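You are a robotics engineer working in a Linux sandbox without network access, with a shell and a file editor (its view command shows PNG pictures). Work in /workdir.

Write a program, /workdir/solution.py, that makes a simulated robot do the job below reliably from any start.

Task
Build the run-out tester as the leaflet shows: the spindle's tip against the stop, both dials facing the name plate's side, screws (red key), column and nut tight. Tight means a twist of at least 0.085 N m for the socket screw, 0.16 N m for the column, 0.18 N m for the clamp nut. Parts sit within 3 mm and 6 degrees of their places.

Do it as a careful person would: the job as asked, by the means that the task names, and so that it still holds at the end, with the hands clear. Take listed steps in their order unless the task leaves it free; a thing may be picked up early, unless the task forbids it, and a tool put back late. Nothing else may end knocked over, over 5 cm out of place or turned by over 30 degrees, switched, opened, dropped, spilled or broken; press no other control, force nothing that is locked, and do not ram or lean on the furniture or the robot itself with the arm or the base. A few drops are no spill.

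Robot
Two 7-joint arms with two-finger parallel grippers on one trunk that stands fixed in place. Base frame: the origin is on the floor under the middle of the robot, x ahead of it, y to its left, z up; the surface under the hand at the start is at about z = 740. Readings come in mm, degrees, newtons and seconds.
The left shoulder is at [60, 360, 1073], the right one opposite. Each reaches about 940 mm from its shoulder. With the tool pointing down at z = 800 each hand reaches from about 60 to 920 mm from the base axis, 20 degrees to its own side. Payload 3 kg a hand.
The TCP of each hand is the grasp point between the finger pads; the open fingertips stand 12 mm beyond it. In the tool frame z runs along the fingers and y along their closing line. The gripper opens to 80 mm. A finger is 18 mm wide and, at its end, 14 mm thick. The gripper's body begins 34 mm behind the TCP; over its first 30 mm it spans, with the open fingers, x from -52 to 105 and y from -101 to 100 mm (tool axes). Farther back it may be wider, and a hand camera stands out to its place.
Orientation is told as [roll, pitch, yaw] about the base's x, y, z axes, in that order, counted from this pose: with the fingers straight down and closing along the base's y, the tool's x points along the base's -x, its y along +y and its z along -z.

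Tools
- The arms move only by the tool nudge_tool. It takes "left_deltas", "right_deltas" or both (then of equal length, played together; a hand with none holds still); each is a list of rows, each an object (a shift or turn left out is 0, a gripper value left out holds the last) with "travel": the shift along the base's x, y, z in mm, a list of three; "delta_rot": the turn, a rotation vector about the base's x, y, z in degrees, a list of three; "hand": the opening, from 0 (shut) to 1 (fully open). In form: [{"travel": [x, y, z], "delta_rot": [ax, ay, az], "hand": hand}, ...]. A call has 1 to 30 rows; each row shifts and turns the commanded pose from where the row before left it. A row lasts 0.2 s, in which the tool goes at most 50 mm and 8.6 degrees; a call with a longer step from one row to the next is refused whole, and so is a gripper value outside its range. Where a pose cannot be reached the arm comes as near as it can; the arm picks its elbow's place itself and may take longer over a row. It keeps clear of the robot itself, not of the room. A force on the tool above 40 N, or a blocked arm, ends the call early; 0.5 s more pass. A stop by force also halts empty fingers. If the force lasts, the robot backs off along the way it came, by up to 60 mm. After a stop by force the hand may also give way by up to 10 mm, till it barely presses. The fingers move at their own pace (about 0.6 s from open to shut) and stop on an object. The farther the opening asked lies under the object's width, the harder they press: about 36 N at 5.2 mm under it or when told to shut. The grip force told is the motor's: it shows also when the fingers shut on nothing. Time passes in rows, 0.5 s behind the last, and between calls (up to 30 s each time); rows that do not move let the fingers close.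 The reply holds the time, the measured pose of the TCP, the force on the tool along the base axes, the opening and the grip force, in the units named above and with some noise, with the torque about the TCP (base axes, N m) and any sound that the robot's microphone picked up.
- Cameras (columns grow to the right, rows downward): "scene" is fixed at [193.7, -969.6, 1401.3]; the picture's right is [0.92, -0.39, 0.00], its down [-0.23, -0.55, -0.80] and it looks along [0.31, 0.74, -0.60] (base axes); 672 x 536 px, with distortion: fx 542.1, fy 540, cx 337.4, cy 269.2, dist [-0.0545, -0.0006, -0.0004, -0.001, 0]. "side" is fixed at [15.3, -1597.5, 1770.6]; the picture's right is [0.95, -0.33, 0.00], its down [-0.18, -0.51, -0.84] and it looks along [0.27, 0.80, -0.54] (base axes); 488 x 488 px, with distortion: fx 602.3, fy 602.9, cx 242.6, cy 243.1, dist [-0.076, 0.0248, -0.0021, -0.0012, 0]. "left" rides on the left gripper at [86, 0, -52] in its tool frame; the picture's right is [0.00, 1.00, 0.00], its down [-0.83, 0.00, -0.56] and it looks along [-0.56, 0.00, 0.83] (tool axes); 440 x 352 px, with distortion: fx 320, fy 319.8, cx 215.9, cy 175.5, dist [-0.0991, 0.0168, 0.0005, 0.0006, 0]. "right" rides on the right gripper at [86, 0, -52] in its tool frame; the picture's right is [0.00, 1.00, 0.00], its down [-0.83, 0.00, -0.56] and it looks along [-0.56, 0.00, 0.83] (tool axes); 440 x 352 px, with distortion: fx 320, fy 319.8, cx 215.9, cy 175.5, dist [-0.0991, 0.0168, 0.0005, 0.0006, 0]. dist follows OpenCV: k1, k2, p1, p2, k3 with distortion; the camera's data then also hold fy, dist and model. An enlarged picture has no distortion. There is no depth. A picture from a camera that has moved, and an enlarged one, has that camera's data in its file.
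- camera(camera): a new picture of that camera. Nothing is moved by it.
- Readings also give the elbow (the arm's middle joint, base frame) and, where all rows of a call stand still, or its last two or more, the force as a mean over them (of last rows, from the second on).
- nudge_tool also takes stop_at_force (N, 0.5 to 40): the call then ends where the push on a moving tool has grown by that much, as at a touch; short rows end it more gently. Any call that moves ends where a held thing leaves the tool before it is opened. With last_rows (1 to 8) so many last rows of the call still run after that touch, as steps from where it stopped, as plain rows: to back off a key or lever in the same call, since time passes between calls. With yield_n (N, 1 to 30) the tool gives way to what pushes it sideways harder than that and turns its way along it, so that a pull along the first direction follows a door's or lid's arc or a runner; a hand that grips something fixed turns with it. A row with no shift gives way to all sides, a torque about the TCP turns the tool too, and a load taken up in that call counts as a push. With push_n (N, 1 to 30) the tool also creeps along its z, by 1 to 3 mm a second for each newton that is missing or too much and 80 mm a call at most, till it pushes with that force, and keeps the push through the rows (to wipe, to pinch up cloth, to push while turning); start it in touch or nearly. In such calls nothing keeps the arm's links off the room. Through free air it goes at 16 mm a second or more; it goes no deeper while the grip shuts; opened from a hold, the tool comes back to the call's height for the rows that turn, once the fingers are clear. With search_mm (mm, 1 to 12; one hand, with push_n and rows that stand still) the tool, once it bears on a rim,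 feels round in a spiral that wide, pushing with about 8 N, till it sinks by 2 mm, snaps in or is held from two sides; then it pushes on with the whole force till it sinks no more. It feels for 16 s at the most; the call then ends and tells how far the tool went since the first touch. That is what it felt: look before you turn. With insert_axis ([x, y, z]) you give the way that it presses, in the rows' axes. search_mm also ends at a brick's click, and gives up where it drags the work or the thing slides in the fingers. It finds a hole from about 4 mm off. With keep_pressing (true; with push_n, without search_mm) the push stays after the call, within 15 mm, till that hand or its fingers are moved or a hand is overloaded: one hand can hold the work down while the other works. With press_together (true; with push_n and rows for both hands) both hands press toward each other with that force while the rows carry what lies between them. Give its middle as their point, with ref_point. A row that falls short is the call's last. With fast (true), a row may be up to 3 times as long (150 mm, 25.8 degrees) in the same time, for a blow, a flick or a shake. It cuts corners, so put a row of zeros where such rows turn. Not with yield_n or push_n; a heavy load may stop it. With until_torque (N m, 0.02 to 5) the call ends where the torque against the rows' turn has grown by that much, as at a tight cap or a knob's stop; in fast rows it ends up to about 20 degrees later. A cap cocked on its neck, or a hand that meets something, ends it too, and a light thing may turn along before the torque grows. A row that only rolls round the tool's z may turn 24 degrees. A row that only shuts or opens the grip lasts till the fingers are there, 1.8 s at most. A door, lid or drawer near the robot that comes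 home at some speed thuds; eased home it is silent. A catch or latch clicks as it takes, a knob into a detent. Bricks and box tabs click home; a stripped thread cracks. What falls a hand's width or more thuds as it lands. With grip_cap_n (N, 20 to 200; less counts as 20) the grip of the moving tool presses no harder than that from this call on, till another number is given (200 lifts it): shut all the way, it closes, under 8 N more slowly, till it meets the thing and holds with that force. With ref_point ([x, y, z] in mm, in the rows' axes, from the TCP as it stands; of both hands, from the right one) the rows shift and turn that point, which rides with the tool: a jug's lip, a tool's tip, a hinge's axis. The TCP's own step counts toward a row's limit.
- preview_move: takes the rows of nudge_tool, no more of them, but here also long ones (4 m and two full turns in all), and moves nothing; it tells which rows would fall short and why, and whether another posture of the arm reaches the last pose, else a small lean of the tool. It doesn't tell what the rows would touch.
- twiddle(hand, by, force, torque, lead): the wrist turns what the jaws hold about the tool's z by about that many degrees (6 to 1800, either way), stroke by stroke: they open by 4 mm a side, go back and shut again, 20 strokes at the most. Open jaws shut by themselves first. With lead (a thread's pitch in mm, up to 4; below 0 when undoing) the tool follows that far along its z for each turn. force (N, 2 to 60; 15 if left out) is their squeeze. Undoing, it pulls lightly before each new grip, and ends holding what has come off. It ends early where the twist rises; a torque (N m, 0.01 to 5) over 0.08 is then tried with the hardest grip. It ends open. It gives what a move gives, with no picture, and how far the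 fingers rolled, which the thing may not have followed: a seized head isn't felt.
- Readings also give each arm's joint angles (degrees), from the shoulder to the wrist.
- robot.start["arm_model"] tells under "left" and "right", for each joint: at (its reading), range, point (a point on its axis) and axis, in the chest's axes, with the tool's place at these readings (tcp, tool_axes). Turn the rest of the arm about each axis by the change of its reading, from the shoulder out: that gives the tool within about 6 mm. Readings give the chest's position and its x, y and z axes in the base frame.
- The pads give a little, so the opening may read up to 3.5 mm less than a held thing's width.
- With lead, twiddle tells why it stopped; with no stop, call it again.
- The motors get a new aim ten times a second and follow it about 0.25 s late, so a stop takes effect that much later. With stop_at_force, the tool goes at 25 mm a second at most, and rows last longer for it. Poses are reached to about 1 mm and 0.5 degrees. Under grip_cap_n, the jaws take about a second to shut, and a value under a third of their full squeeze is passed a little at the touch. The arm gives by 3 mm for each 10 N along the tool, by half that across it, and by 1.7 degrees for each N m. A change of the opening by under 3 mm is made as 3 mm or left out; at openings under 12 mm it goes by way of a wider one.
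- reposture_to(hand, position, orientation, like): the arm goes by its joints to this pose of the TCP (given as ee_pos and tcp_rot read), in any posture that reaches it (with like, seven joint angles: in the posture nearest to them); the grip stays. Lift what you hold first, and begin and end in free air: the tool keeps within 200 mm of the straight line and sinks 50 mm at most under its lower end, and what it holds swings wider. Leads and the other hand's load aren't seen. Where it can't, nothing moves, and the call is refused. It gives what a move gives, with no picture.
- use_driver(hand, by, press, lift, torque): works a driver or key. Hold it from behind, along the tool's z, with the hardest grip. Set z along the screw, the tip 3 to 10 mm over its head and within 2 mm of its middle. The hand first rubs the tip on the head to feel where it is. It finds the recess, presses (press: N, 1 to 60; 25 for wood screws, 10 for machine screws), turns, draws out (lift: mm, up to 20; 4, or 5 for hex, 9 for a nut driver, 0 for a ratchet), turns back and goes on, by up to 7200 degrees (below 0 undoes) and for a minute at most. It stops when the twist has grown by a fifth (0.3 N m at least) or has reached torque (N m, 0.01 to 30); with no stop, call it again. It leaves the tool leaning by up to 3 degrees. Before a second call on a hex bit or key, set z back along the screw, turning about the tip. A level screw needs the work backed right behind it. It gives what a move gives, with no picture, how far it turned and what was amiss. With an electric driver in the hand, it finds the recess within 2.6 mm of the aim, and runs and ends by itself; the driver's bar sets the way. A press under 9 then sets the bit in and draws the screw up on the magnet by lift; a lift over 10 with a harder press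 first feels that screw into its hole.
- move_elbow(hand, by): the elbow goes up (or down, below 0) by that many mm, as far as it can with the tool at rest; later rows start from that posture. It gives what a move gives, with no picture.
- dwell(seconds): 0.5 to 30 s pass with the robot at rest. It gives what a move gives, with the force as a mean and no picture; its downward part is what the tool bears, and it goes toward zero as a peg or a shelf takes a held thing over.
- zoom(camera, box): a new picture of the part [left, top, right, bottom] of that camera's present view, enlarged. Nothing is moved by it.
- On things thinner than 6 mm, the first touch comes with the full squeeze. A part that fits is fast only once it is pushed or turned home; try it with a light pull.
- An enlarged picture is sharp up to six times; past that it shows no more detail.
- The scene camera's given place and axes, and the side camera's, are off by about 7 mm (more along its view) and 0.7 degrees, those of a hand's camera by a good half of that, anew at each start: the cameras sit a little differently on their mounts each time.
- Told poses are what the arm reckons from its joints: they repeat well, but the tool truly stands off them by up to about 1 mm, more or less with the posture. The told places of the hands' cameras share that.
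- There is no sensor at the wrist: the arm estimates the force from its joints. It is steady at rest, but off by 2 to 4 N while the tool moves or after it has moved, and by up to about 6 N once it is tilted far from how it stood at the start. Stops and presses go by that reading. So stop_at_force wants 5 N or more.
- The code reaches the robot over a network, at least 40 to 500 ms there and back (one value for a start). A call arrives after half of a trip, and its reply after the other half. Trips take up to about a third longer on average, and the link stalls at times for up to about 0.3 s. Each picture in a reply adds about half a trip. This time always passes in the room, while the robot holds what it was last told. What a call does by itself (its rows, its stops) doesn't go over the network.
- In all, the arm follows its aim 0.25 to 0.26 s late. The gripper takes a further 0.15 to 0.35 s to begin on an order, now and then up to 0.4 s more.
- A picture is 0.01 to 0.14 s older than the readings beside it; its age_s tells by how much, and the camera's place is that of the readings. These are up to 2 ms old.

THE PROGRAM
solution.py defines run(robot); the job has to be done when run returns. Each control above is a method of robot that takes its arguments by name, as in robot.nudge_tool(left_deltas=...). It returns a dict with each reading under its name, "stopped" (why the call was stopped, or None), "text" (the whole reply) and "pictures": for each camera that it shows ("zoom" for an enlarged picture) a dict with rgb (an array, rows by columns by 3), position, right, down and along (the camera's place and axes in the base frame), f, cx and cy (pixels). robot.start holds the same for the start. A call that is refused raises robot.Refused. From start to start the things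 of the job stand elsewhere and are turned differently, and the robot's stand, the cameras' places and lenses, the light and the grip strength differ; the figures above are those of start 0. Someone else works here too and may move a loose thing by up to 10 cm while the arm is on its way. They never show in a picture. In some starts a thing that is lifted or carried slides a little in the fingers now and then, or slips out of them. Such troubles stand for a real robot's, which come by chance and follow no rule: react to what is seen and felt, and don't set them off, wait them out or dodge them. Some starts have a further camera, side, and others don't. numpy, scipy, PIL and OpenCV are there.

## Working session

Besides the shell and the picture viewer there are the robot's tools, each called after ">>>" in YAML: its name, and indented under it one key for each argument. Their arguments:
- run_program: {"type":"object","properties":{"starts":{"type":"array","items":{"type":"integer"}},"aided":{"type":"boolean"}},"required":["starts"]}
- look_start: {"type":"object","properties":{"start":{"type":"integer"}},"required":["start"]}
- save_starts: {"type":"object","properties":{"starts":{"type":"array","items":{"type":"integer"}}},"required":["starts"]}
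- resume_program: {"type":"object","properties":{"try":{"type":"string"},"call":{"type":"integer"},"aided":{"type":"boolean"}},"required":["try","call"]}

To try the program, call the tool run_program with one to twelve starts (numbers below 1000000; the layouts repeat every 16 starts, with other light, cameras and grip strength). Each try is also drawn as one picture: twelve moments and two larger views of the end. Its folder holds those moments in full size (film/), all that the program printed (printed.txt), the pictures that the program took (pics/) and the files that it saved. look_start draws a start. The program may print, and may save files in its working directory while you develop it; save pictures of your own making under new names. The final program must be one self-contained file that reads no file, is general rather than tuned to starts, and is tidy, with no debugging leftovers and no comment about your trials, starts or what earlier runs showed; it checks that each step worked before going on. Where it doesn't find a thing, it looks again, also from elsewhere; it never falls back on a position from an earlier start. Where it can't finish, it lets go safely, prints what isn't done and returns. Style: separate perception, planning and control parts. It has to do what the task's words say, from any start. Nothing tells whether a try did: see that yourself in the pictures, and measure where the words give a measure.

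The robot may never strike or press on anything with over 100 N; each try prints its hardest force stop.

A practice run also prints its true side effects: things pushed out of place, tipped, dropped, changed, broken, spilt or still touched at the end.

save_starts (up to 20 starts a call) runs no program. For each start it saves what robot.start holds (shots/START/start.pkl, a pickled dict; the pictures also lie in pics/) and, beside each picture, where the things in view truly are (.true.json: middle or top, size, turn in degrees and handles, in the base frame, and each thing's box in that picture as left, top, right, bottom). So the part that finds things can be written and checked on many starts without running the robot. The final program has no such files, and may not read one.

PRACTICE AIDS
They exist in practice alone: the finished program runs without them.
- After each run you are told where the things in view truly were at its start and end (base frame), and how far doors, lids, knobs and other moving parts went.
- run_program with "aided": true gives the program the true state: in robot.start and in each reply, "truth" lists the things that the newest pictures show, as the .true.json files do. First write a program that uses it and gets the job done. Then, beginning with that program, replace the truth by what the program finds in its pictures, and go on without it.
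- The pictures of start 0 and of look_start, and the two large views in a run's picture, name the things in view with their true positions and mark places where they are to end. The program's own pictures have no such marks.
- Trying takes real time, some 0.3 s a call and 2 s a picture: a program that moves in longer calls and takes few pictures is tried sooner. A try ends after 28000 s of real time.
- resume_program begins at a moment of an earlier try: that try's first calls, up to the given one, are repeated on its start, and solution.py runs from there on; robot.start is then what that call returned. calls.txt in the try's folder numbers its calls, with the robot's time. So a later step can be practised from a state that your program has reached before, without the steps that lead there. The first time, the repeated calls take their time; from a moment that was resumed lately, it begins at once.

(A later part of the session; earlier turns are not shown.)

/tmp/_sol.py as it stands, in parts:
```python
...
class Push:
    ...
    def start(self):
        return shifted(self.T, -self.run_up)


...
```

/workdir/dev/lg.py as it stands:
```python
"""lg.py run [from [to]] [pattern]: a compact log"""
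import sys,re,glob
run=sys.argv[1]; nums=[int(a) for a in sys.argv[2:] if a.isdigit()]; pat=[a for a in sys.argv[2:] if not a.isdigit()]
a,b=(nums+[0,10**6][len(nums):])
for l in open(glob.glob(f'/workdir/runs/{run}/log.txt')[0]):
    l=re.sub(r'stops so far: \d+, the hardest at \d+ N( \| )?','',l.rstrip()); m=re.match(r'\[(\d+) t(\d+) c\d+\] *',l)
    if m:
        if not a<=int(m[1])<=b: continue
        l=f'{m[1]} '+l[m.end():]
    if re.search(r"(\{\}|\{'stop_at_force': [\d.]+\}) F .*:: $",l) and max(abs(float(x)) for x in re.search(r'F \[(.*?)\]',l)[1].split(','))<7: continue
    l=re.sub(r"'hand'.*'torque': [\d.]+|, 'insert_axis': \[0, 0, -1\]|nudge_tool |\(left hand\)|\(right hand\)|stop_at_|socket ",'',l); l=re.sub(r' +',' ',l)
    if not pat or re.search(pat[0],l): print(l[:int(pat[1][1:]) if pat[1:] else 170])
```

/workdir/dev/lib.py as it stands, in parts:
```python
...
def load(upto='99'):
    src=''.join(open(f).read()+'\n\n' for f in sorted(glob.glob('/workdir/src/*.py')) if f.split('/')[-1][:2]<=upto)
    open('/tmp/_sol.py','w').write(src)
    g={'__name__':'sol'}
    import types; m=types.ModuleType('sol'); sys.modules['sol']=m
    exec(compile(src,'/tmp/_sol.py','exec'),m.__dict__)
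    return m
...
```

```bash
cd /workdir && python dev/lg.py 032_start67 100 1250 . x200 | grep -v "refit\|sight\|in_hand\|confirm screw False" | cut -c1-170
```

```text
100 shows vee block True 0.66
100 ===== put screw 7min
107 confirm screw True 1.10 None [488.7, 290.9, 754.2] z[-0.45, -0.88, 0.13] yaw-13
107 plan screw 7.3 l w6 o18 lean8 c0.1 G[10.0, 0.0, 3.0] | r w10 o22 lean0 c0.0 G[0.0, 0.0, 27.0] | HO lean52 [540. 0. 860.]
114 gripped w 3.5 missed [-0.2 0.1 0.8] F [-0.1 0.2 4. ]
126 gripped w 9.0 missed [0.7 0.1 0.2] F [ 0.5 -0.1 -1. ]
139 r 7 {'force': 8.0} F [-0.4, 0.1, 0.1] Tz 0.11 w 9.0 z 782.8 yaw 178 :: stopped in row 7 : FORCE;
139 lowered [-0.3 0.1 0.2] [ 0. -0.1 -0. ] F [-0.4 0.1 0.1]
143 shows screw True 0.63
143 ===== put screw 17min
149 confirm screw True 0.81 None [420.1, 351.9, 754.2] z[0.64, 0.76, 0.13] yaw-87
149 plan screw None
149 aside screw 5.9 l w22 o34 lean0 c1.1 G[8.0, -2.0, 13.0] | l w22 o34 lean0 c0.0 G[8.0, -2.0, 13.0]
157 gripped w 8.7 missed [0.4 0.2 0.1] F [-0.8 2.1 -0.2]
164 l 8 {'force': 6.0} F [0.3, 1.1, 1.0] Tz 0.26 w 8.7 z 752.6 yaw 42 :: stopped in row 8 : FORCE;
172 confirm screw True 1.02 None [621.9, 263.9, 744.2] z[0.77, 0.62, 0.13] yaw-174
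172 plan screw 8.3 l w6 o18 lean8 c0.1 G[10.0, 0.0, 5.0] | r w10 o22 lean0 c0.0 G[0.0, 0.0, 30.0] | HO lean52 [540. -90. 860.]
179 gripped w 3.5 missed [-0.2 -0.3 0.8] F [-0.4 -0.9 0.2]
192 gripped w 8.7 missed [0.6 0.2 0.5] F [-0.8 -1.6 -0.8]
205 r 7 {'force': 8.0} F [0.9, -0.2, -0.2] Tz 0.14 w 8.7 z 786.5 yaw 178 :: stopped in row 7 : FORCE;
205 lowered [0.2 0.1 1.1] [0. 0.1 0.2] F [ 0.9 -0.2 -0.2]
209 shows screw True 0.62
209 ===== finish screw 21min
215 confirm key True 1.44 None [324.6, 188.7, 806.0] z[0.0, -0.0, 1.0] yaw-92
215 plan key 1.7 r w15 o27 lean0 c0.0 G[0.0, 0.0, 108.0] | r w15 o27 lean0 c0.1 G[0.0, 0.0, 108.0]
224 gripped w 14.5 missed [ 0. -0.1 0.1] F [-0.2 0.1 -0.2]
235 use_driver r 0 {} F [0.1, 0.7, -0.9] Tz -0.02 w 14.5 z 887.3 yaw -49 :: turned: 101.0
238 height 6.05 0.44
247 use_driver r 0 {} F [-0.2, 0.7, -0.1] Tz -0.12 w 14.5 z 886.6 yaw -50 :: turned: 362.0
250 height 4.67 0.46
259 use_driver r 0 {} F [0.1, -0.1, -1.0] Tz -0.14 w 14.5 z 885.6 yaw -37 :: turned: 658.0
262 height 2.96 0.44
271 use_driver r 0 {} F [-0.6, -0.4, -0.3] Tz 0.08 w 14.5 z 885.9 yaw -55 :: turned: 231.0
274 height 1.8 0.42
283 use_driver r 0 {} F [0.3, -0.2, -0.9] Tz 0.03 w 14.5 z 880.5 yaw -50 :: turned: 616.0
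286 height 2.08 0.42
295 use_driver r 0 {} F [0.1, -0.2, -1.1] Tz -0.12 w 14.5 z 882.6 yaw 88 :: turned: 0.0 | stopped: the bit has found no recess
298 height 2.34 0.39
307 use_driver r 0 {} F [0.9, 0.6, 0.9] Tz 0.06 w 14.5 z 875.8 yaw 139 :: turned: 363.0 | stopped: the twist has grown
310 height 1.15 0.50
310 ===== finish screw 43min
319 use_driver r 0 {} F [1.3, -0.2, 0.4] Tz -0.04 w 14.5 z 873.8 yaw 114 :: turned: 0.0 | stopped: the bit has found no recess
322 height 6.61 0.43
331 use_driver r 0 {} F [1.6, 0.7, -0.6] Tz -0.05 w 14.5 z 879.3 yaw -40 :: turned: 665.0 | stopped: it turns freely and follows no thread
334 height 6.42 0.41
343 use_driver r 0 {} F [-0.5, 0.6, -0.7] Tz -0.06 w 14.5 z 876.8 yaw 148 :: turned: 0.0 | stopped: the bit has found no recess
346 height 6.29 0.40
355 r 27 {'force': 8.0} F [0.4, -0.2, 0.4] Tz 0.1 w 14.5 z 906.9 yaw 87 :: stopped in row 6 : FORCE;
356 r 3 {'push_n': 12, 'search_mm': 4} F [1.0, 0.8, 7.7] Tz -0.12 w 14.5 z 906.8 yaw 88 :: the right tool went since the first touch: [-0.3, -0.9, 0.2]
357 ! lower the key did not go in
357 ! finish the key did not go in
362 shows screw True 0.67
362 ===== finish screw 55min
371 r 28 {'force': 8.0} F [0.9, -0.2, -0.5] Tz 0.06 w 14.5 z 907.1 yaw 87 :: stopped in row 7 : FORCE;
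372 r 3 {'push_n': 12, 'search_mm': 4} F [1.2, 0.7, 6.1] Tz -0.15 w 14.5 z 907.2 yaw 87 :: the right tool went since the first touch: [0.2, -1.0, 0.0]
373 ! lower the key did not go in
373 ! finish the key did not go in
380 r 27 {'force': 8.0} F [-0.3, 0.6, 0.4] Tz 0.06 w 14.5 z 907.1 yaw 88 :: stopped in row 6 : FORCE;
381 r 3 {'push_n': 12, 'search_mm': 4} F [0.3, -0.5, 6.8] Tz 0.01 w 14.5 z 907.1 yaw 88 :: the right tool went since the first touch: [0.4, -0.8, 0.0]
382 ! lower the key did not go in
394 shows screw False 0.36
394 shows screw False 0.36
394 shows screw False 0.28
394 shows screw False 0.23
394 shows screw False 0.22
397 shows screw True 0.45
397 ===== finish screw 58min
402 confirm key False 0.55 None [519.6, 40.7, 795.5] z[0.0, 0.0, 1.0] yaw-92
415 confirm key False 0.45 None [503.8, -66.5, 801.9] z[-0.42, 0.05, -0.91] yaw46
422 confirm key False 0.45 [516. -84. 850.] False
429 confirm key False 0.45 [438. -69. 850.] False
436 confirm key False 0.45 [438. -10. 850.] False
448 confirm key False 0.45 [496. 81. 850.] False
459 confirm key False 0.45 [464. 269. 850.] False
476 confirm key False 0.45 [546. 55. 850.] False
481 confirm key False 0.45 [466. 75. 850.] False
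486 confirm key False 0.45 [661. 161. 850.] False
506 confirm key False 0.45 None [477.1, -34.5, 798.2] z[0.13, -0.58, -0.8] yaw-139
513 confirm key True 0.43 [505. -28. 850.] [469.5, -39.2, 801.7] z[0.29, -0.49, -0.82] yaw-133
520 confirm key True 0.51 [ 477. -112. 850.] [465.4, -32.8, 793.4] z[0.36, -0.63, -0.69] yaw46
520 plan key 6.8 r w5 o17 lean23 c0.3 G[0.0, 3.0, 68.0] | l w15 o27 lean0 c0.0 G[0.0, 0.0, 108.0] | HO lean64 [540. 0. 860.]
529 ! close_in the key was missed
529 ! finish the key was missed
532 shows screw False 0.35
532 shows screw False 0.35
532 shows screw False 0.31
532 shows screw False 0.31
532 shows screw False 0.14
535 shows screw False 0.33
535 shows screw False 0.33
535 shows screw False 0.28
535 shows screw False 0.27
535 shows screw False 0.21
538 shows screw False 0.38
538 shows screw False 0.38
538 shows screw False 0.34
538 shows screw False 0.32
538 shows screw False 0.27
538 shows screw False 0.38
538 shows screw False 0.38
538 shows screw False 0.34
538 shows screw False 0.32
538 shows screw False 0.27
538 ===== put screw 66min
682 REFUSED reposture_to was refused: it found no way there; nothing moved
682 ! travel reposture_to was refused: it found no way there; nothing moved
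683 REFUSED reposture_to was refused: it found no way there; nothing moved
683 ! travel reposture_to was refused: it found no way there; nothing moved
697 confirm screw True 0.37 [ 365. -264. 758.] [371.8, -248.7, 761.2] z[-0.36, 0.91, -0.2] yaw23
709 confirm screw True 0.38 None [351.3, -243.2, 759.6] z[0.94, -0.05, -0.35] yaw102
734 confirm screw True 0.36 [ 368. -312. 758.] [334.7, -331.4, 753.8] z[0.04, 0.48, -0.88] yaw156
849 confirm gauge arm True 1.12 None [343.5, -288.5, 765.7] z[-0.0, 0.0, 1.0] yaw-175
849 aside gauge arm 2.8 l w32 o44 lean0 c0.0 G[0.0, -34.0, 12.0] | l w32 o44 lean0 c0.0 G[0.0, -34.0, 12.0]
858 gripped w 32.0 missed [0.2 0.1 0.1] F [1.7 0.9 2.3]
866 l 8 {'force': 6.0} F [1.9, 0.9, 3.7] Tz -0.07 w 32.0 z 759.3 yaw 5 :: stopped in row 7 : FORCE;
1133 confirm screw True 0.59 [450. -69. 758.] [475.0, -51.9, 762.6] z[0.61, -0.75, -0.23] yaw-125
1133 plan screw 9.8 r w6 o18 lean20 c0.6 G[8.0, 0.0, -1.0] | l w10 o22 lean30 c2.4 G[4.0, 0.0, 26.0] | HO lean52 [540. 90. 860.]
1140 gripped w 4.4 missed [ 0.5 0.3 -0.1] F [ 0.9 -0.8 0.6]
1145 REFUSED reposture_to was refused: it found no way there; nothing moved
1145 ! travel reposture_to was refused: it found no way there; nothing moved
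1145 ! put reposture_to was refused: it found no way there; nothing moved
1145 ===== put screw 99min
1145 pass_on 8.2 r w6 o13 lean20 c0.0 G[7.0, -0.0, -1.0] | l w10 o22 lean30 c2.4 G[4.0, 0.0, 26.0] | HO lean52 [540. 90. 860.]
1147 REFUSED reposture_to was refused: it found no way there; nothing moved
1147 ! travel reposture_to was refused: it found no way there; nothing moved
1147 ! put reposture_to was refused: it found no way there; nothing moved
1155 ===== put screw 100min
1162 confirm screw True 0.36 None [530.8, 7.1, 746.3] z[0.71, 0.69, -0.13] yaw41
1250 end MB 713 grip 23.4 base [383.2, -37.0, 761.8] z[-0.0, 0.0, 1.0] yaw88
```

```bash
cd /workdir && python - <<'E'
import pickle,numpy as np
s=pickle.load(open('runs/032_start69/start.pkl','rb'))
print(s['arm_model']['left']['range'],s['arm_model']['right']['range'])
print(np.array(s['arm_model']['left']['point']).round())
E
sed -n 233,268p runs/032_start69/calls.txt | tr '\n' ';'; sed -n 73,90p src/10_geometry.py; cat src/35_fit.py | sed -n 1,121p
```

```text
[[-164.0, 164.0], [-99.0, 99.0], [-164.0, 164.0], [6.0, 174.0], [-164.0, 164.0], [-33.0, 179.0], [-209.0, 119.0]] [[-164.0, 164.0], [-99.0, 99.0], [-164.0, 164.0], [6.0, 174.0], [-164.0, 164.0], [-33.0, 179.0], [-209.0, 119.0]]
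[[ 60. 360.   0.]
 [ 60. 360.   0.]
 [ 19. 363. 313.]
 [100. 352. 324.]
 [452. 305. 155.]
 [452. 305. 155.]
 [539. 294.  48.]]
233 443.7 s nudge_tool;234 444.8 s nudge_tool;235 516.6 s use_driver;236 518.3 s nudge_tool;237 518.8 s camera;238 519.4 s zoom;239 521.9 s reposture_to;240 522.3 s preview_move;241 522.7 s camera;242 523.4 s zoom;243 525.1 s nudge_tool;244 526.3 s nudge_tool;245 580.2 s use_driver;246 582.1 s nudge_tool;247 582.5 s camera;248 583.1 s zoom;249 584.9 s reposture_to;250 585.4 s preview_move;251 585.8 s camera;252 586.4 s zoom;253 587.9 s nudge_tool;254 589.1 s nudge_tool;255 640.0 s use_driver;256 642.0 s nudge_tool;257 642.4 s camera;258 643.0 s zoom;259 644.7 s reposture_to;260 645.2 s preview_move;261 645.6 s camera;262 646.4 s zoom;263 647.9 s nudge_tool;264 649.0 s nudge_tool;265 673.0 s use_driver;266 675.0 s nudge_tool;267 675.4 s camera;268 676.0 s zoom;def twisted(T, step, about):
    """The pose moved by step[:3] and turned by step[3:] (radians) about a point."""
    R = cv2.Rodrigues(np.asarray(step[3:], float))[0]
    return pose(R @ (T[:3, 3] - about) + about + np.asarray(step[:3]), R @ T[:3, :3])


def arc(T, about, angle, step):
    """The poses of a turn about the vertical through a point, from T (left out) on, at most step degrees apart."""
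    return [twisted(T, (0, 0, 0, 0, 0, np.radians(a)), about) for a in np.linspace(0, angle, int(np.ceil(abs(angle) / step)) + 1)[1:]]


def gap(A, B):
    """The distance and the angle between two poses."""
    cosine = (np.trace(A[:3, :3].T @ B[:3, :3]) - 1) / 2
    return float(np.linalg.norm(A[:3, 3] - B[:3, 3])), float(np.degrees(np.arccos(np.clip(cosine, -1, 1))))


def heading(v):
# ======================================================================================
# Perception: the fit of a thing's edges to pictures
# ======================================================================================

class Matches:
    """The picture edges that lie within reach (mm) of a thing's edge points in one view."""

    def __init__(self, view, thing, reach, others=(), stride=1):
        self.view, self.thing, T = view, thing, thing.T
        local, tangents = thing.shape.outline(apply(inverse(T), view.eye), stride)
        points = apply(T, local)
        seen = view.sees(points, others, thing)
        self.local, points, tangents = local[seen], points[seen], tangents[seen] @ T[:3, :3].T
        self.count, self.share = len(points), seen.mean() if len(seen) else 0.0
        if self.count < 4:
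            return
        self.scale = view.scale(points.mean(0))
        self.reach = max(2.0, reach * self.scale)
        self.pixels = view.project(points)
        self.normals = unit(view.project(points + 0.1 * tangents) - self.pixels)[:, ::-1] * (1, -1)
        step = max(1.0, self.reach / 8, self.scale / 4)
        steps = int(np.ceil(self.reach / step)) + 1
        strength, across = view.contrast(self.pixels, self.normals, steps, step)
        before, middle, after = strength[:, :-2], strength[:, 1:-1], strength[:, 2:]
        fine = 0.5 * (before - after) / np.minimum(before - 2 * middle + after, -1e-6)
        self.offsets = (np.arange(1 - steps, steps) + np.clip(fine, -0.5, 0.5)) * step
        self.quality = ((middle >= before) & (middle > after)) * edge_quality(middle, across[:, 1:-1])

    def residuals(self, T):
        """For each point: the way to the likeliest edge in pixels, and the weight of that edge."""
        moved = np.sum((self.view.project(apply(T, self.local)) - self.pixels) * self.normals, axis=1)
        ways = self.offsets - moved[:, None]
        weights = self.quality / (1 + (ways / (0.6 * self.reach)) ** 2) ** 2
        best = weights.argmax(axis=1)[:, None]
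        return np.take_along_axis(ways, best, 1)[:, 0], np.take_along_axis(weights, best, 1)[:, 0]

    def jacobian(self, T, about):
        """How the points move along their normals with a small shift and turn about a point."""
        points = apply(T, self.local)
        q = (points - self.view.eye) @ self.view.T[:3, :3]
        n = self.normals * self.view.f / q[:, 2:]
        g = np.column_stack([n, -np.sum(n * q[:, :2], axis=1) / q[:, 2]]) @ self.view.T[:3, :3].T
        return np.hstack([g, np.cross(points - about, g)])

    @property
    def trust(self):
        """The weight of one pixel of residual: neighbouring points err together, and so do the models."""
        return 0.25 / (0.4 ** 2 + (0.15 * self.scale) ** 2 + (0.12 * self.reach) ** 2)


@dataclass
class Prior:
    """A belief that a pose is near T: the doubts (mm, degrees) along and about the axes R, at the point held."""
    T: np.ndarray
    shift: tuple = (50, 50, 50)
    turn: tuple = (90, 90, 90)
    R: np.ndarray = field(default_factory=lambda: np.eye(3))
    held: np.ndarray = None

    def pull(self, T, pivot):
        """The stiffness, and the pull back to the belief, for a pose that turns about its own point pivot."""
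        held = pivot if self.held is None else apply(inverse(self.T), self.held)
        H, lever = np.zeros((6, 6)), np.eye(6)
        H[:3, :3] = self.R / np.square(self.shift) @ self.R.T
        H[3:, 3:] = self.R / np.radians(self.turn) ** 2 @ self.R.T
        lever[:3, 3:] = np.cross(T[:3, :3] @ (held - pivot), np.eye(3))
        back = np.concatenate([apply(self.T, held) - apply(T, held), np.radians(rotvec(self.T[:3, :3] @ T[:3, :3].T))])
        return lever.T @ H @ lever, lever.T @ H @ back


def lying_flat(T):
    return Prior(T, (50, 50, 0.4), (0.05, 0.05, 90))


def levelled(fixture):
    """The pose of the base or a board, without the lean and the lift that fitting has given it."""
    return pose((*fixture.T[:2, 3], BASE_Z if fixture.kind is BASE else BOARD_Z), turn(Z, heading(fixture.T[:3, 0])))


def fit(things, views, reaches, others=(), priors=None, cameras=(), stride=1):
    """Moves things, and the mounts of the cameras named, until their edges match the views."""
    priors = priors or [Prior(thing.T) for thing in things]
    size = 6 * (len(things) + len(cameras))
    block = lambda i: slice(6 * i, 6 * i + 6)
    for reach in reaches:
        matches = [(i, Matches(view, thing, reach, others, stride)) for i, thing in enumerate(things) for view in views]
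        matches += [(None, Matches(view, view.hands[0], min(reach, 0.6 * reach + 0.1, 5)))
                    for view in views if view.camera in cameras]
        for _ in range(3):
            H, g = np.zeros((size, size)), np.zeros(size)
            for i, m in matches:
                if m.count >= 4:
                    T, J = m.thing.T, np.zeros((m.count, size))
                    if i is not None:
                        J[:, block(i)] = m.jacobian(T, m.thing.centre)
                    if m.view.camera in cameras:
                        J[:, block(len(things) + cameras.index(m.view.camera))] = \
                            -m.jacobian(T, m.view.eye) @ np.kron(np.eye(2), m.view.T[:3, :3])
                    ways, weights = m.residuals(T)
                    weights = weights * m.trust * (1.0 if i is None else stride)
                    H += J.T @ (J * weights[:, None])
                    g += J.T @ (weights * ways)
            pulls = [prior.pull(thing.T, thing.shape.centre) for thing, prior in zip(things, priors)]
            pulls += [Prior(np.eye(4), (5, 5, 5), (0.5, 0.5, 0.5)).pull(camera.mount, 0 * Z) for camera in cameras]
            for i, (stiffness, pull) in enumerate(pulls):
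                H[block(i), block(i)] += stiffness + np.diag([0.05] * 3 + [10.0] * 3)
                g[block(i)] += pull
            steps = np.linalg.solve(H, g).reshape(-1, 6)
            for thing, step in zip(things, steps):
                thing.T = twisted(thing.T, step, thing.centre)
            for camera, step in zip(cameras, steps[len(things):]):
                camera.mount = camera.mount @ twisted(np.eye(4), step, 0 * Z)
            for view in views if cameras else ():
                view.place()


def edge_score(thing, views, others=(), stride=1):
    """From 0 to 1: how well the edges that should show do show; and how many views' worth of them that is."""
    matches = [m for m in (Matches(view, thing, 1.2, others, stride) for view in views) if m.count >= 4]
    shares = [m.share for m in matches]
    return sum(m.share * m.residuals(thing.T)[1].mean() for m in matches) / max(sum(shares), 1e-9), sum(shares)
```

```bash
cd /workdir && python dev/rv.py 032_start75:600:606 032_start75:608:609 032_start67:312:322 2>&1 | tail -3
```

```text
(no output)
```

```bash
cd /workdir; wc -l src/*.py dev/*.py
```

```text
    12 src/00_head.py
   305 src/10_geometry.py
   183 src/20_models.py
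    78 src/25_leaflet.py
   199 src/30_view.py
   121 src/35_fit.py
   358 src/40_search.py
   111 src/50_kinematics.py
   175 src/55_world.py
   452 src/60_grasps.py
   109 src/70_control.py
   135 src/75_motion.py
   412 src/80_looking.py
   154 src/85_handling.py
   125 src/88_fitting.py
    94 src/89_tightening.py
   167 src/90_task.py
     6 dev/build.py
    12 dev/cmp.py
    36 dev/collect.py
    17 dev/dbg.py
   112 dev/debug.py
    97 dev/dry.py
     6 dev/edit.py
    12 dev/lg.py
    37 dev/lib.py
   124 dev/measure.py
    32 dev/mini.py
    16 dev/mkworlds.py
    17 dev/mont.py
    32 dev/rv.py
    13 dev/show.py
    19 dev/t_conf.py
    39 dev/t_fix.py
    15 dev/t_nut.py
    25 dev/t_plan.py
     7 dev/truth.py
    23 dev/why.py
    36 dev/whynot.py
     7 dev/x_all.py
    41 dev/x_exp.py
    25 dev/x_ins.py
    26 dev/x_near.py
     9 dev/x_pop.py
     9 dev/x_rep.py
    10 dev/x_survey.py
    17 dev/x_vee.py
  4067 total
```

```bash
cd /workdir; cat src/89_tightening.py
```

```text
# ======================================================================================
# Control: tightening
# ======================================================================================

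SEATED = 2.2        # how far a threaded part may seem to stand above its seat and yet be down


class Tightener:
    def __init__(self, rig, world, mover, eyes, fitter):
        self.rig, self.world, self.mover, self.eyes, self.fitter = rig, world, mover, eyes, fitter
        self.handler, self.planner = fitter.handler, fitter.handler.planner

    def drive(self, seat, key):
        """Runs a socket screw down with the key and tightens it."""
        screw, base = seat.part, self.world.base
        for _ in range(8):
            if any(arm.load is key and not arm.grasp.coaxial for arm in self.rig.arms):
                self.fitter.stow(key)
            head = apply(inverse(base.T) @ screw.T, screw.shape.corners[:, 2].max() * Z)
            goals = [pose(head, turn(Z, yaw)) for yaw in range(0, 360, 30)]
            contact = self.fitter.bring(key, base, goals, 0, coaxial=True)
            arm = contact.arm
            self.mover.settle(arm, shifted(contact.T, 5 * Z))
            reply = self.rig.work("use_driver", arm, by=3600, press=10, lift=5, torque=3 * seat.thread.twist)
            self.mover.slide(arm, backed(arm.aim, 16), 4.0)
            self.handler.check_hold(arm)
            if self.eyes.height_over(arm, seat) < SEATED and "twist" in (reply["stopped"] or ""):
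                return
        raise Failure("a socket screw did not get tight")

    def start_thread(self, contact):
        """Turns a part that has just been set on its thread for as far as there is room, so that the thread takes."""
        arm, room = contact.arm, self.mover.room(contact.arm)
        about = arm.load.T[:3, 3]
        path = arc(arm.aim, about, -90, 6)
        path = list(itertools.takewhile(lambda T: room.around(hand_shape(contact.opening), T, 3) > 2, path))
        while path and arm.chain.trace(arm.joints, path) is None:
            path = path[:-2]
        if path:
            self.rig.play(arm, path, until_torque=0.25)

    def tighten(self, seat, gauge_seat):
        """Tightens the column or the nut by hand. The nut would drag the gauge arm round, so the other hand bars that."""
        plan = seat.kind is NUT and self.planner.steadied_strokes(seat.part, seat.thread, gauge_seat)
        plan = plan or self.planner.strokes(seat.part, seat.thread)
        if plan is None:
            raise Failure(f"there is no room to turn the {seat.kind.name}")
        if plan.helper is None:
            self.mover.park(self.rig.other(plan.arm))
            return self.turn_down(seat, plan)
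        with self.fitter.fingers_at(plan.helper) as push:
            self.mover.slide(push.arm, shifted(push.T, (push.arm.aim - push.arm.T)[:3, 3]), 1.0, 6.0)
            self.turn_down(seat, plan)

    def turn_down(self, seat, plan):
        """Screws a part down between the fingers, stroke by stroke, till it is tight."""
        part, thread, arm, start, span = seat.part, seat.thread, plan.arm, plan.start, plan.span
        self.rig.grip(arm, thread.opening)
        self.mover.travel(arm, backed(start, STAND_OFF), plan.posture, start)
        left = self.eyes.height_over(arm, seat)
        start = pose(apply(part.T, thread.grip_height * Z), start[:3, :3])
        self.mover.slide(arm, backed(start, 8), 4.0, 10.0)
        self.mover.settle(arm, start)
        lowest = shifted(arm.aim, -left * Z)
        tight, spare = False, 900
        try:
            while not tight and spare > 0:
                turned, stopped = self.stroke(arm, shifted(lowest, left * Z), span, thread, 10, thread.twist)
                spare -= (span if stopped else turned) if left < SEATED or stopped else 0
                left = max(0.0, left - thread.pitch * turned / 360)
                if stopped:
                    for _ in range(2):
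                        self.stroke(arm, shifted(lowest, left * Z), span, thread, thread.pace, 1.6 * thread.twist)
                    tight = self.stroke(arm, shifted(lowest, left * Z), 40, thread, 3, 1.1 * thread.twist)[1]
        finally:
            self.handler.let_go(arm, thread.opening)
        if self.eyes.height_over(arm, seat) > SEATED or not tight:
            raise Failure(f"the {part.kind.name} did not get tight")

    def stroke(self, arm, start, span, thread, pace, twist):
        """Takes a new grip at a pose and turns clockwise, pace degrees a row, till the twist has grown by so much.

        The hand comes to the pose the same way round, so that the joints' friction does not count as twist.
        Returns how far it turned, and whether the twist stopped it."""
        before = arc(start, start[:3, 3], 4, 4)[-1]
        if self.rig.play(arm, glide(arm.aim, before, turn_step=20) + [start])["stopped"]:
            raise Failure("the hand met something while it took a new grip")
        self.rig.grip(arm, 0)
        if abs(arm.width - thread.width + 1) > 3:
            raise Failure("the fingers did not get their grip")
        reply = self.rig.play(arm, arc(arm.aim, arm.aim[:3, 3], -span, pace), until_torque=twist)
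        turned = gap(start, arm.T)[1]
        self.rig.grip(arm, thread.opening)
        return turned, bool(reply["stopped"])
```

```bash
cd /workdir; cat src/90_task.py
```

```text
# ======================================================================================
# The job
# ======================================================================================

ATTEMPTS = 6        # at each step
SETBACKS = 30       # in all


class Job:
    """Works through the leaflet. What comes next follows from what is done, so a step that comes undone is repeated."""

    def __init__(self, robot):
        self.rig, self.world = Rig(robot), World()
        self.mover = Mover(self.rig, self.world)
        self.eyes = Eyes(self.rig, self.world, self.mover)
        self.handler = Handler(self.rig, self.world, self.mover, self.eyes)
        self.fitter = Fitter(self.rig, self.world, self.mover, self.eyes, self.handler)
        self.tightener = Tightener(self.rig, self.world, self.mover, self.eyes, self.fitter)
        self.steps = leaflet_steps()
        self.seats = [seat for seats in self.steps for seat in seats]
        self.surveyed = self.key_out = self.inspected = False
        self.tried = Counter()

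    @property
    def key(self):
        return self.world.loose(KEY)[0]

    def seat_of(self, kind):
        return next(seat for seat in self.seats if seat.kind is kind)

    def open_steps(self):
        """What is still to do, in order: (words, action, the seat that it is about, if any)."""
        if not self.surveyed:
            yield "find the base and the parts", self.survey, ()
        for seats in self.steps:
            for seat in seats:
                if seat.part is None:
                    yield f"put in the {seat.kind.name}", self.put, (seat,)
            for seat in seats:
                if not seat.finished and (seat.thread or seat.kind is SPINDLE):
                    words = f"tighten the {seat.kind.name}" if seat.thread else "push the spindle against the stop"
                    yield words, self.finish, (seat,)
            if seats[0].kind is SCREW and self.key_out:
                yield "put the key back", self.stow_key, ()
        if not self.inspected:
            yield "check the finished tester", self.inspect, ()

    def run(self):
        failures = Counter()
        for words, action, seats in iter(lambda: next(self.open_steps(), None), None):
            try:
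                action(*seats)
            except Failure as failure:
                print(f"Could not {words}: {failure}.")
                failures[action, seats] += 1
                if failures[action, seats] >= ATTEMPTS or sum(failures.values()) >= SETBACKS:
                    break
                self.recover(seats, thorough=failures[action, seats] % 2 == 0)
        self.withdraw()
        undone = [words for words, _, _ in self.open_steps()]
        print("Not done: " + "; ".join(undone) + "." if undone else "The run-out tester is built.")

    # ---- the steps

    def survey(self):
        self.eyes.survey()
        self.surveyed = True

    def put(self, seat):
        base, held = self.world.base, [arm.load for arm in self.rig.arms]

        def within(part, limits):
            return part.T is not None and part not in held and \
                any((np.array(unlike(part.kind, part.T, base.T @ T)) < limits).all() for T in seat.rests(seat.loose))

        part = min(self.world.loose(seat.kind),
                   key=lambda each: (not within(each, (20, 180)), each not in held, self.tried[each], each.T is None))
        self.tried[part] += 1
        if within(part, (20, 180)):
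            self.eyes.locate(part)
        if not within(part, (2, 4)):
            contact = self.fitter.put_in(part, seat)
            if seat.by_hand:
                self.tightener.start_thread(contact)
            self.fitter.release(contact, base, seat.rests)
        self.note(seat, part)

    def finish(self, seat):
        if seat.kind is SPINDLE:
            self.fitter.push_home(seat)
        elif seat.by_hand:
            self.tightener.tighten(seat, self.seat_of(ARM))
        else:
            self.key_out = True
            self.tightener.drive(seat, self.key)
        seat.finished = True
        for clamped in self.seats:
            if seat.kind is NUT and clamped.sag is not None:
                clamped.part.T = self.world.base.T @ clamped.T

    def stow_key(self):
        self.fitter.stow(self.key)
        self.key_out = False

    def inspect(self):
        self.audit(self.seats)
        spindle = self.seat_of(SPINDLE)
        if spindle.part and self.eyes.slid_by(spindle.part) > 1.5:
            spindle.finished = False
        self.inspected = len(list(self.open_steps())) == 1
        if not self.inspected:
            raise Failure("a part has left its place")

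    def note(self, seat, part):
        """Notes which part, if any, is in a seat."""
        seat.part, seat.finished = part, False
        self.world.built = [seat.part for seat in self.seats if seat.part]

    # ---- when something has gone wrong

    def audit(self, seats):
        """Looks whether those parts that are neither screwed tight nor shut in are still in their seats."""
        base = self.world.base
        for seat in seats:
            shut_in = any(other.kind is CAPTOR.get(seat.kind) for other in self.world.built)
            if seat.part and not shut_in and not (seat.thread and seat.finished) and \
                    not self.eyes.finds_at(seat.part, base, seat.rests(inverse(base.T) @ seat.part.T)):
                self.note(seat, None)

    def recover(self, seats, thorough):
        """Gets the hands clear and the picture of the bench right again, above all at some seats."""
        for arm in self.rig.arms:
            with contextlib.suppress(Failure):
                if arm.load:
                    self.handler.check_hold(arm)
            with contextlib.suppress(Failure):
                self.mover.get_clear(arm)
        self.eyes.find_strays()
        for arm in self.rig.arms:
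            if arm.load and thorough:
                self.empty(arm)
        with contextlib.suppress(Failure):
            self.audit(self.seats if thorough else seats)

    def empty(self, arm):
        """Frees a hand: the key goes back into its block if it can, all else is laid down."""
        with contextlib.suppress(Failure):
            if arm.load.kind is KEY:
                self.fitter.stow(arm.load)
        with contextlib.suppress(Failure):
            if arm.load:
                self.handler.put_down(arm)

    def withdraw(self):
        """Lays down what the hands still hold, and takes them up and away."""
        for arm in self.rig.arms:
            with contextlib.suppress(Failure):
                self.mover.get_clear(arm)
            if arm.load:
                self.empty(arm)
        for arm in self.rig.arms:
            with contextlib.suppress(Failure):
                self.mover.park(arm)


def run(robot):
    Job(robot).run()
```

```bash
cd /workdir; cat src/70_control.py src/75_motion.py
```

```text
# ======================================================================================
# Control: the two arms
# ======================================================================================

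SIDES = ("left", "right")


class Arm:
    """One arm: its last readings, the pose that it was last told, and the part that it holds."""

    def __init__(self, side, start):
        self.side, self.sign = side, 1 if side == "left" else -1
        chest = pose(start["chest position"], np.array(start["chest axes"], float).T)
        self.chain = Chain(start["arm_model"][side], chest)
        self.load = self.hold = self.pinch = None
        self.read(start)
        self.aim = self.T
        self.camera = Camera(apply(inverse(self.T), start["pictures"][side]["position"]))

    def read(self, reply):
        get = lambda name: np.array(reply[f"{self.side}_{name}"], float)
        self.T = pose(get("ee_pos"), Rotation.from_euler("xyz", get("tcp_rot"), degrees=True).as_matrix() @ DOWN)
        self.joints, self.force, self.torque = get("joint angles"), get("contact_force"), get("wrist_torque")
        self.width = float(get("grip_width"))
        if self.load:
            self.load.T = self.T @ self.hold

    def holds(self, part, T=None):
        """Notes which part the hand holds, if any, and where that is now."""
        self.load = part
        if part:
            part.T, self.hold = T, inverse(self.T) @ T

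    @property
    def grasp(self):
        return Grasp(inverse(self.hold), self.pinch, 0, True)

    @property
    def hand(self):
        return Thing(hand_kind(round(self.width)), self.T)


def rows_of(poses):
    """The rows that lead through poses. The robot takes shifts in tenths of a millimetre."""
    travels = np.diff([(T[:3, 3] - poses[0][:3, 3]).round(1) for T in poses], axis=0).round(1)
    return [{"travel": travel.tolist(), "delta_rot": rotvec(b[:3, :3] @ a[:3, :3].T).round(4).tolist()}
            for travel, a, b in zip(travels, poses, poses[1:])]


class Rig:
    """The robot's controls, with the arms' state kept up to date."""

    def __init__(self, robot):
        self.robot = robot
        self.arms = [Arm(side, robot.start) for side in SIDES]

    def other(self, arm):
        return self.arms[arm is self.arms[0]]

    def call(self, tool, **arguments):
        try:
            reply = getattr(self.robot, tool)(**arguments)
        except self.robot.Refused as refusal:
            raise Failure(f"{tool} was refused: {refusal}") from refusal
        if "left_ee_pos" in reply:
            for arm in self.arms:
                arm.read(reply)
        return reply

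    def work(self, tool, arm, **arguments):
        """Calls a control that moves an arm by itself."""
        reply = self.call(tool, hand=arm.side, **arguments)
        arm.aim = arm.T
        return reply

    def swing(self, arm, T, posture):
        """Turns the joints evenly to a pose, and to the posture there that is nearest to the one given."""
        angles = Rotation.from_matrix(T[:3, :3] @ DOWN).as_euler("xyz", degrees=True)
        reply = self.work("reposture_to", arm, position=T[:3, 3].tolist(), orientation=angles.tolist(), like=posture.tolist())
        if reply["stopped"] or gap(arm.T, T)[0] > 6:
            raise Failure(f"the {arm.side} arm did not arrive ({reply['stopped']})")
        arm.aim = T

    def play(self, arm, path, opening=None, **options):
        """Sends poses as rows, 30 a call; returns the last reply, which may tell of a stop."""
        for first in range(0, len(path), 30):
            poses = [arm.aim] + path[first:first + 30]
            rows = rows_of(poses)
            if opening is not None:
                rows[0]["hand"] = float(np.clip(opening / FULL_OPENING, 0, 1))
            arm.aim = poses[-1]
            reply = self.call("nudge_tool", **{arm.side + "_deltas": rows}, **options)
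            astray = opening is None and (np.array(gap(arm.aim, arm.T)) > (2.5, 1.2)).any() and np.linalg.norm(arm.force) < 6
            if "on the row's line" in reply["text"]:
                arm.aim = min((T for a, b in zip(poses, poses[1:]) for T in [a] + glide(a, b, step=0.2, turn_step=0.5)),
                              key=lambda T: sum(gap(T, arm.T)))
            elif reply["stopped"] or astray or "push_n" in options:
                arm.aim = arm.T
            if reply["stopped"]:
                break
        return reply

    def grip(self, arm, opening):
        return self.play(arm, [arm.aim], opening)

    def allows(self, arm, path):
        """Whether the robot itself finds a path in reach."""
        poses = [arm.aim] + path[::-1][::len(path) // 30 + 1][::-1]
        return "every row is in reach" in self.call("preview_move", **{arm.side + "_deltas": rows_of(poses)})["text"]
# ======================================================================================
# Control: moves through the room
# ======================================================================================

BERTH = 14.0        # the room that a travelling hand keeps round itself
CRUISE_Z = 812.0    # it stays above this height, and so above any lying part that has not been seen
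LEVELS = (0, 830, 865, 900, 935, 970, 1020, 1070)      # the heights at which it may swing across


def swing_stops(poses):
    """The numbers of the poses that a swing is sent to: the robot takes it in one go only if it is fairly straight."""
    points = np.array(poses)[:, :3, 3]
    stray = np.linalg.norm(points - np.linspace(points[0], points[-1], len(points)), axis=1).max()
    sink = points[[0, -1], 2].min() - points[:, 2].min()
    return [-1] if stray < 170 and sink < 35 else [len(poses) // 2, -1]


class Mover:
    """Takes the hands from pose to pose without touching anything."""

    def __init__(self, rig, world):
        self.rig, self.world = rig, world

    def room(self, arm, *but):
        """The room that everything but its own load leaves an arm."""
        other = self.rig.other(arm)
        things = [thing for thing in self.world.things(arm.load, *but) if thing.kind.colour != SOFT]
        return Room(things + self.world.unseen() + [other.hand], other.chain.links(other.joints))

    @staticmethod
    def clearance(room, arm, T):
        free = room.around(hand_shape(arm.width), T, BERTH)
        return min(free, room.around(arm.load.shape, T @ arm.hold, BERTH)) if arm.load else free

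    def outsets(self, arm, room):
        """Poses and postures to set out from: the arm's own, and then those a clear step to the side."""
        yield arm.aim, arm.joints
        free = min(self.clearance(room, arm, arm.aim) - 1, 3.0)
        for length, yaw in itertools.product((45, 90), range(0, 360, 45)):
            path = glide(arm.aim, shifted(arm.aim, length * (turn(Z, yaw) @ X + 0.3 * Z)), 8)
            q = arm.chain.trace(arm.joints, path[::-3][::-1])
            if q is not None and all(self.clearance(room, arm, T) >= free for T in path):
                yield path[-1], q

    def routes(self, arm, room, outset, joints, goal, like):
        """Clear routes, the lowest first: the poses that lead up, and the postures and poses of the swing from there."""
        chain = arm.chain
        ends = [(T, min(self.clearance(room, arm, T) - 1, 3.0)) for T in (outset, goal)]
        corners = np.vstack([hand_shape(arm.width).corners] + ([apply(arm.hold, arm.load.shape.corners)] if arm.load else []))

        def clear(T):
            away = [np.linalg.norm(T[:2, 3] - end[:2, 3]) + gap(T, end)[1] for end, _ in ends]
            needed = min([BERTH] + [free + 0.25 * distance for distance, (_, free) in zip(away, ends)])
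            return (min(away) < 40 or apply(T, corners)[:, 2].min() > CRUISE_Z) and self.clearance(room, arm, T) >= needed

        def way_up(T, q, free, level):
            """The pose and the posture at a level over an end. A load is lifted away from the bench's edge."""
            ways = [Z + 0.7 * X] if arm.load and T is outset and self.world.near_edge(T[:3, 3]) else []
            outward = unit((T[:3, 3] - chain.shoulder) * (1, 1, 0))
            for way in ways + [Z, Z + 0.6 * outward] + [Z - 1.5 * T[:3, 2]] * int(T[2, 2] < 0.2):
                path = glide(T, shifted(T, way * max(level - T[2, 3], 0) / way[2]), 16)
                top = chain.trace(q, [T] + path[::-3][::-1])
                if top is not None and all(self.clearance(room, arm, P) >= free for P in path):
                    return path[-1], top
            return None

        for level in LEVELS:
            if level and level < min(outset[2, 3], goal[2, 3]) + 10:
                continue
            tops = [way_up(T, q, free, level) for (T, free), q in zip(ends, (joints, like))]
            if all(tops):
                (start, first), (end, last) = tops
                postures = np.linspace(first, last, 2 + int(np.max(np.abs(last - first) / (1.5, 1.5, 2, 2, 5, 5, 7))))
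                poses = chain.forward(postures)[0]
                if all(map(clear, poses)) and all(room.around_links(chain.links(q)) > 0 for q in postures[::-4]):
                    yield (outset, start), postures, [*poses[:-1], end]

    def travel(self, arm, goal, like=None, then=None):
        """Goes to a pose, in a posture much like the one given; makes sure that the pose then is in reach from there."""
        room = self.room(arm)
        like = room.posture(arm.chain, goal) if like is None else like
        if like is None:
            raise Failure("a pose is out of reach")
        outsets = itertools.islice(self.outsets(arm, room), 9)
        route = next((route for outset in outsets for route in self.routes(arm, room, *outset, goal, like)), None)
        if route is None:
            raise Failure("no clear way was found")
        way_up, postures, poses = route
        for T in way_up:
            self.go_straight(arm, T)
        for stop in swing_stops(poses):
            self.rig.swing(arm, poses[stop], postures[stop])
        self.go_straight(arm, goal)
        if then is not None and not self.rig.allows(arm, glide(arm.aim, then)):
            raise Failure("the last stretch is out of reach")

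    def go_straight(self, arm, goal):
        if max(gap(arm.aim, goal)) > 0.5 and not (self.slide(arm, goal, 40.0) and gap(arm.T, goal)[0] < 6):
            raise Failure(f"the {arm.side} arm did not arrive")

    def slide(self, arm, goal, step=15.0, force=None):
        """Goes straight to a pose, step mm a row, or till it meets that force; tells whether it got there."""
        options = {"stop_at_force": force} if force else {}
        return not self.rig.play(arm, glide(arm.aim, goal, step=step), **options)["stopped"]

    def settle(self, arm, goal):
        """Comes down to a pose, and on the way makes up for what the arm stands off its aim."""
        for rise in (3, 0):
            lag = arm.aim @ inverse(arm.T)
            self.slide(arm, shifted(lag @ goal, rise * Z), 6.0)

    def rise(self, arm):
        """Lifts the hand straight up till it and its load are clear of everything."""
        room = self.room(arm)
        heights = [z for z in range(20, 160, 10) if self.clearance(room, arm, shifted(arm.aim, z * Z)) > 10]
        return self.slide(arm, shifted(arm.aim, (heights[0] if heights else 60) * Z), 12.0)

    def get_clear(self, arm):
        """Lifts a hand out from among the things, if it is there."""
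        if self.clearance(self.room(arm), arm, arm.T) < 4:
            arm.aim = arm.T
            self.rise(arm)

    def park(self, arm):
        """Takes an arm up and out of the other's way; where the other hems it in, that goes first."""
        try:
            self.retire(arm)
        except Failure:
            self.retire(self.rig.other(arm))
            self.retire(arm)

    def retire(self, arm):
        posture = np.array([-20, -45, 0, 130, 0, 95, np.clip(arm.joints[6], -135, 45)])
        if np.abs(arm.joints - posture)[:6].max() > 15:
            self.travel(arm, arm.chain.forward(posture[None])[0][0], posture)
```

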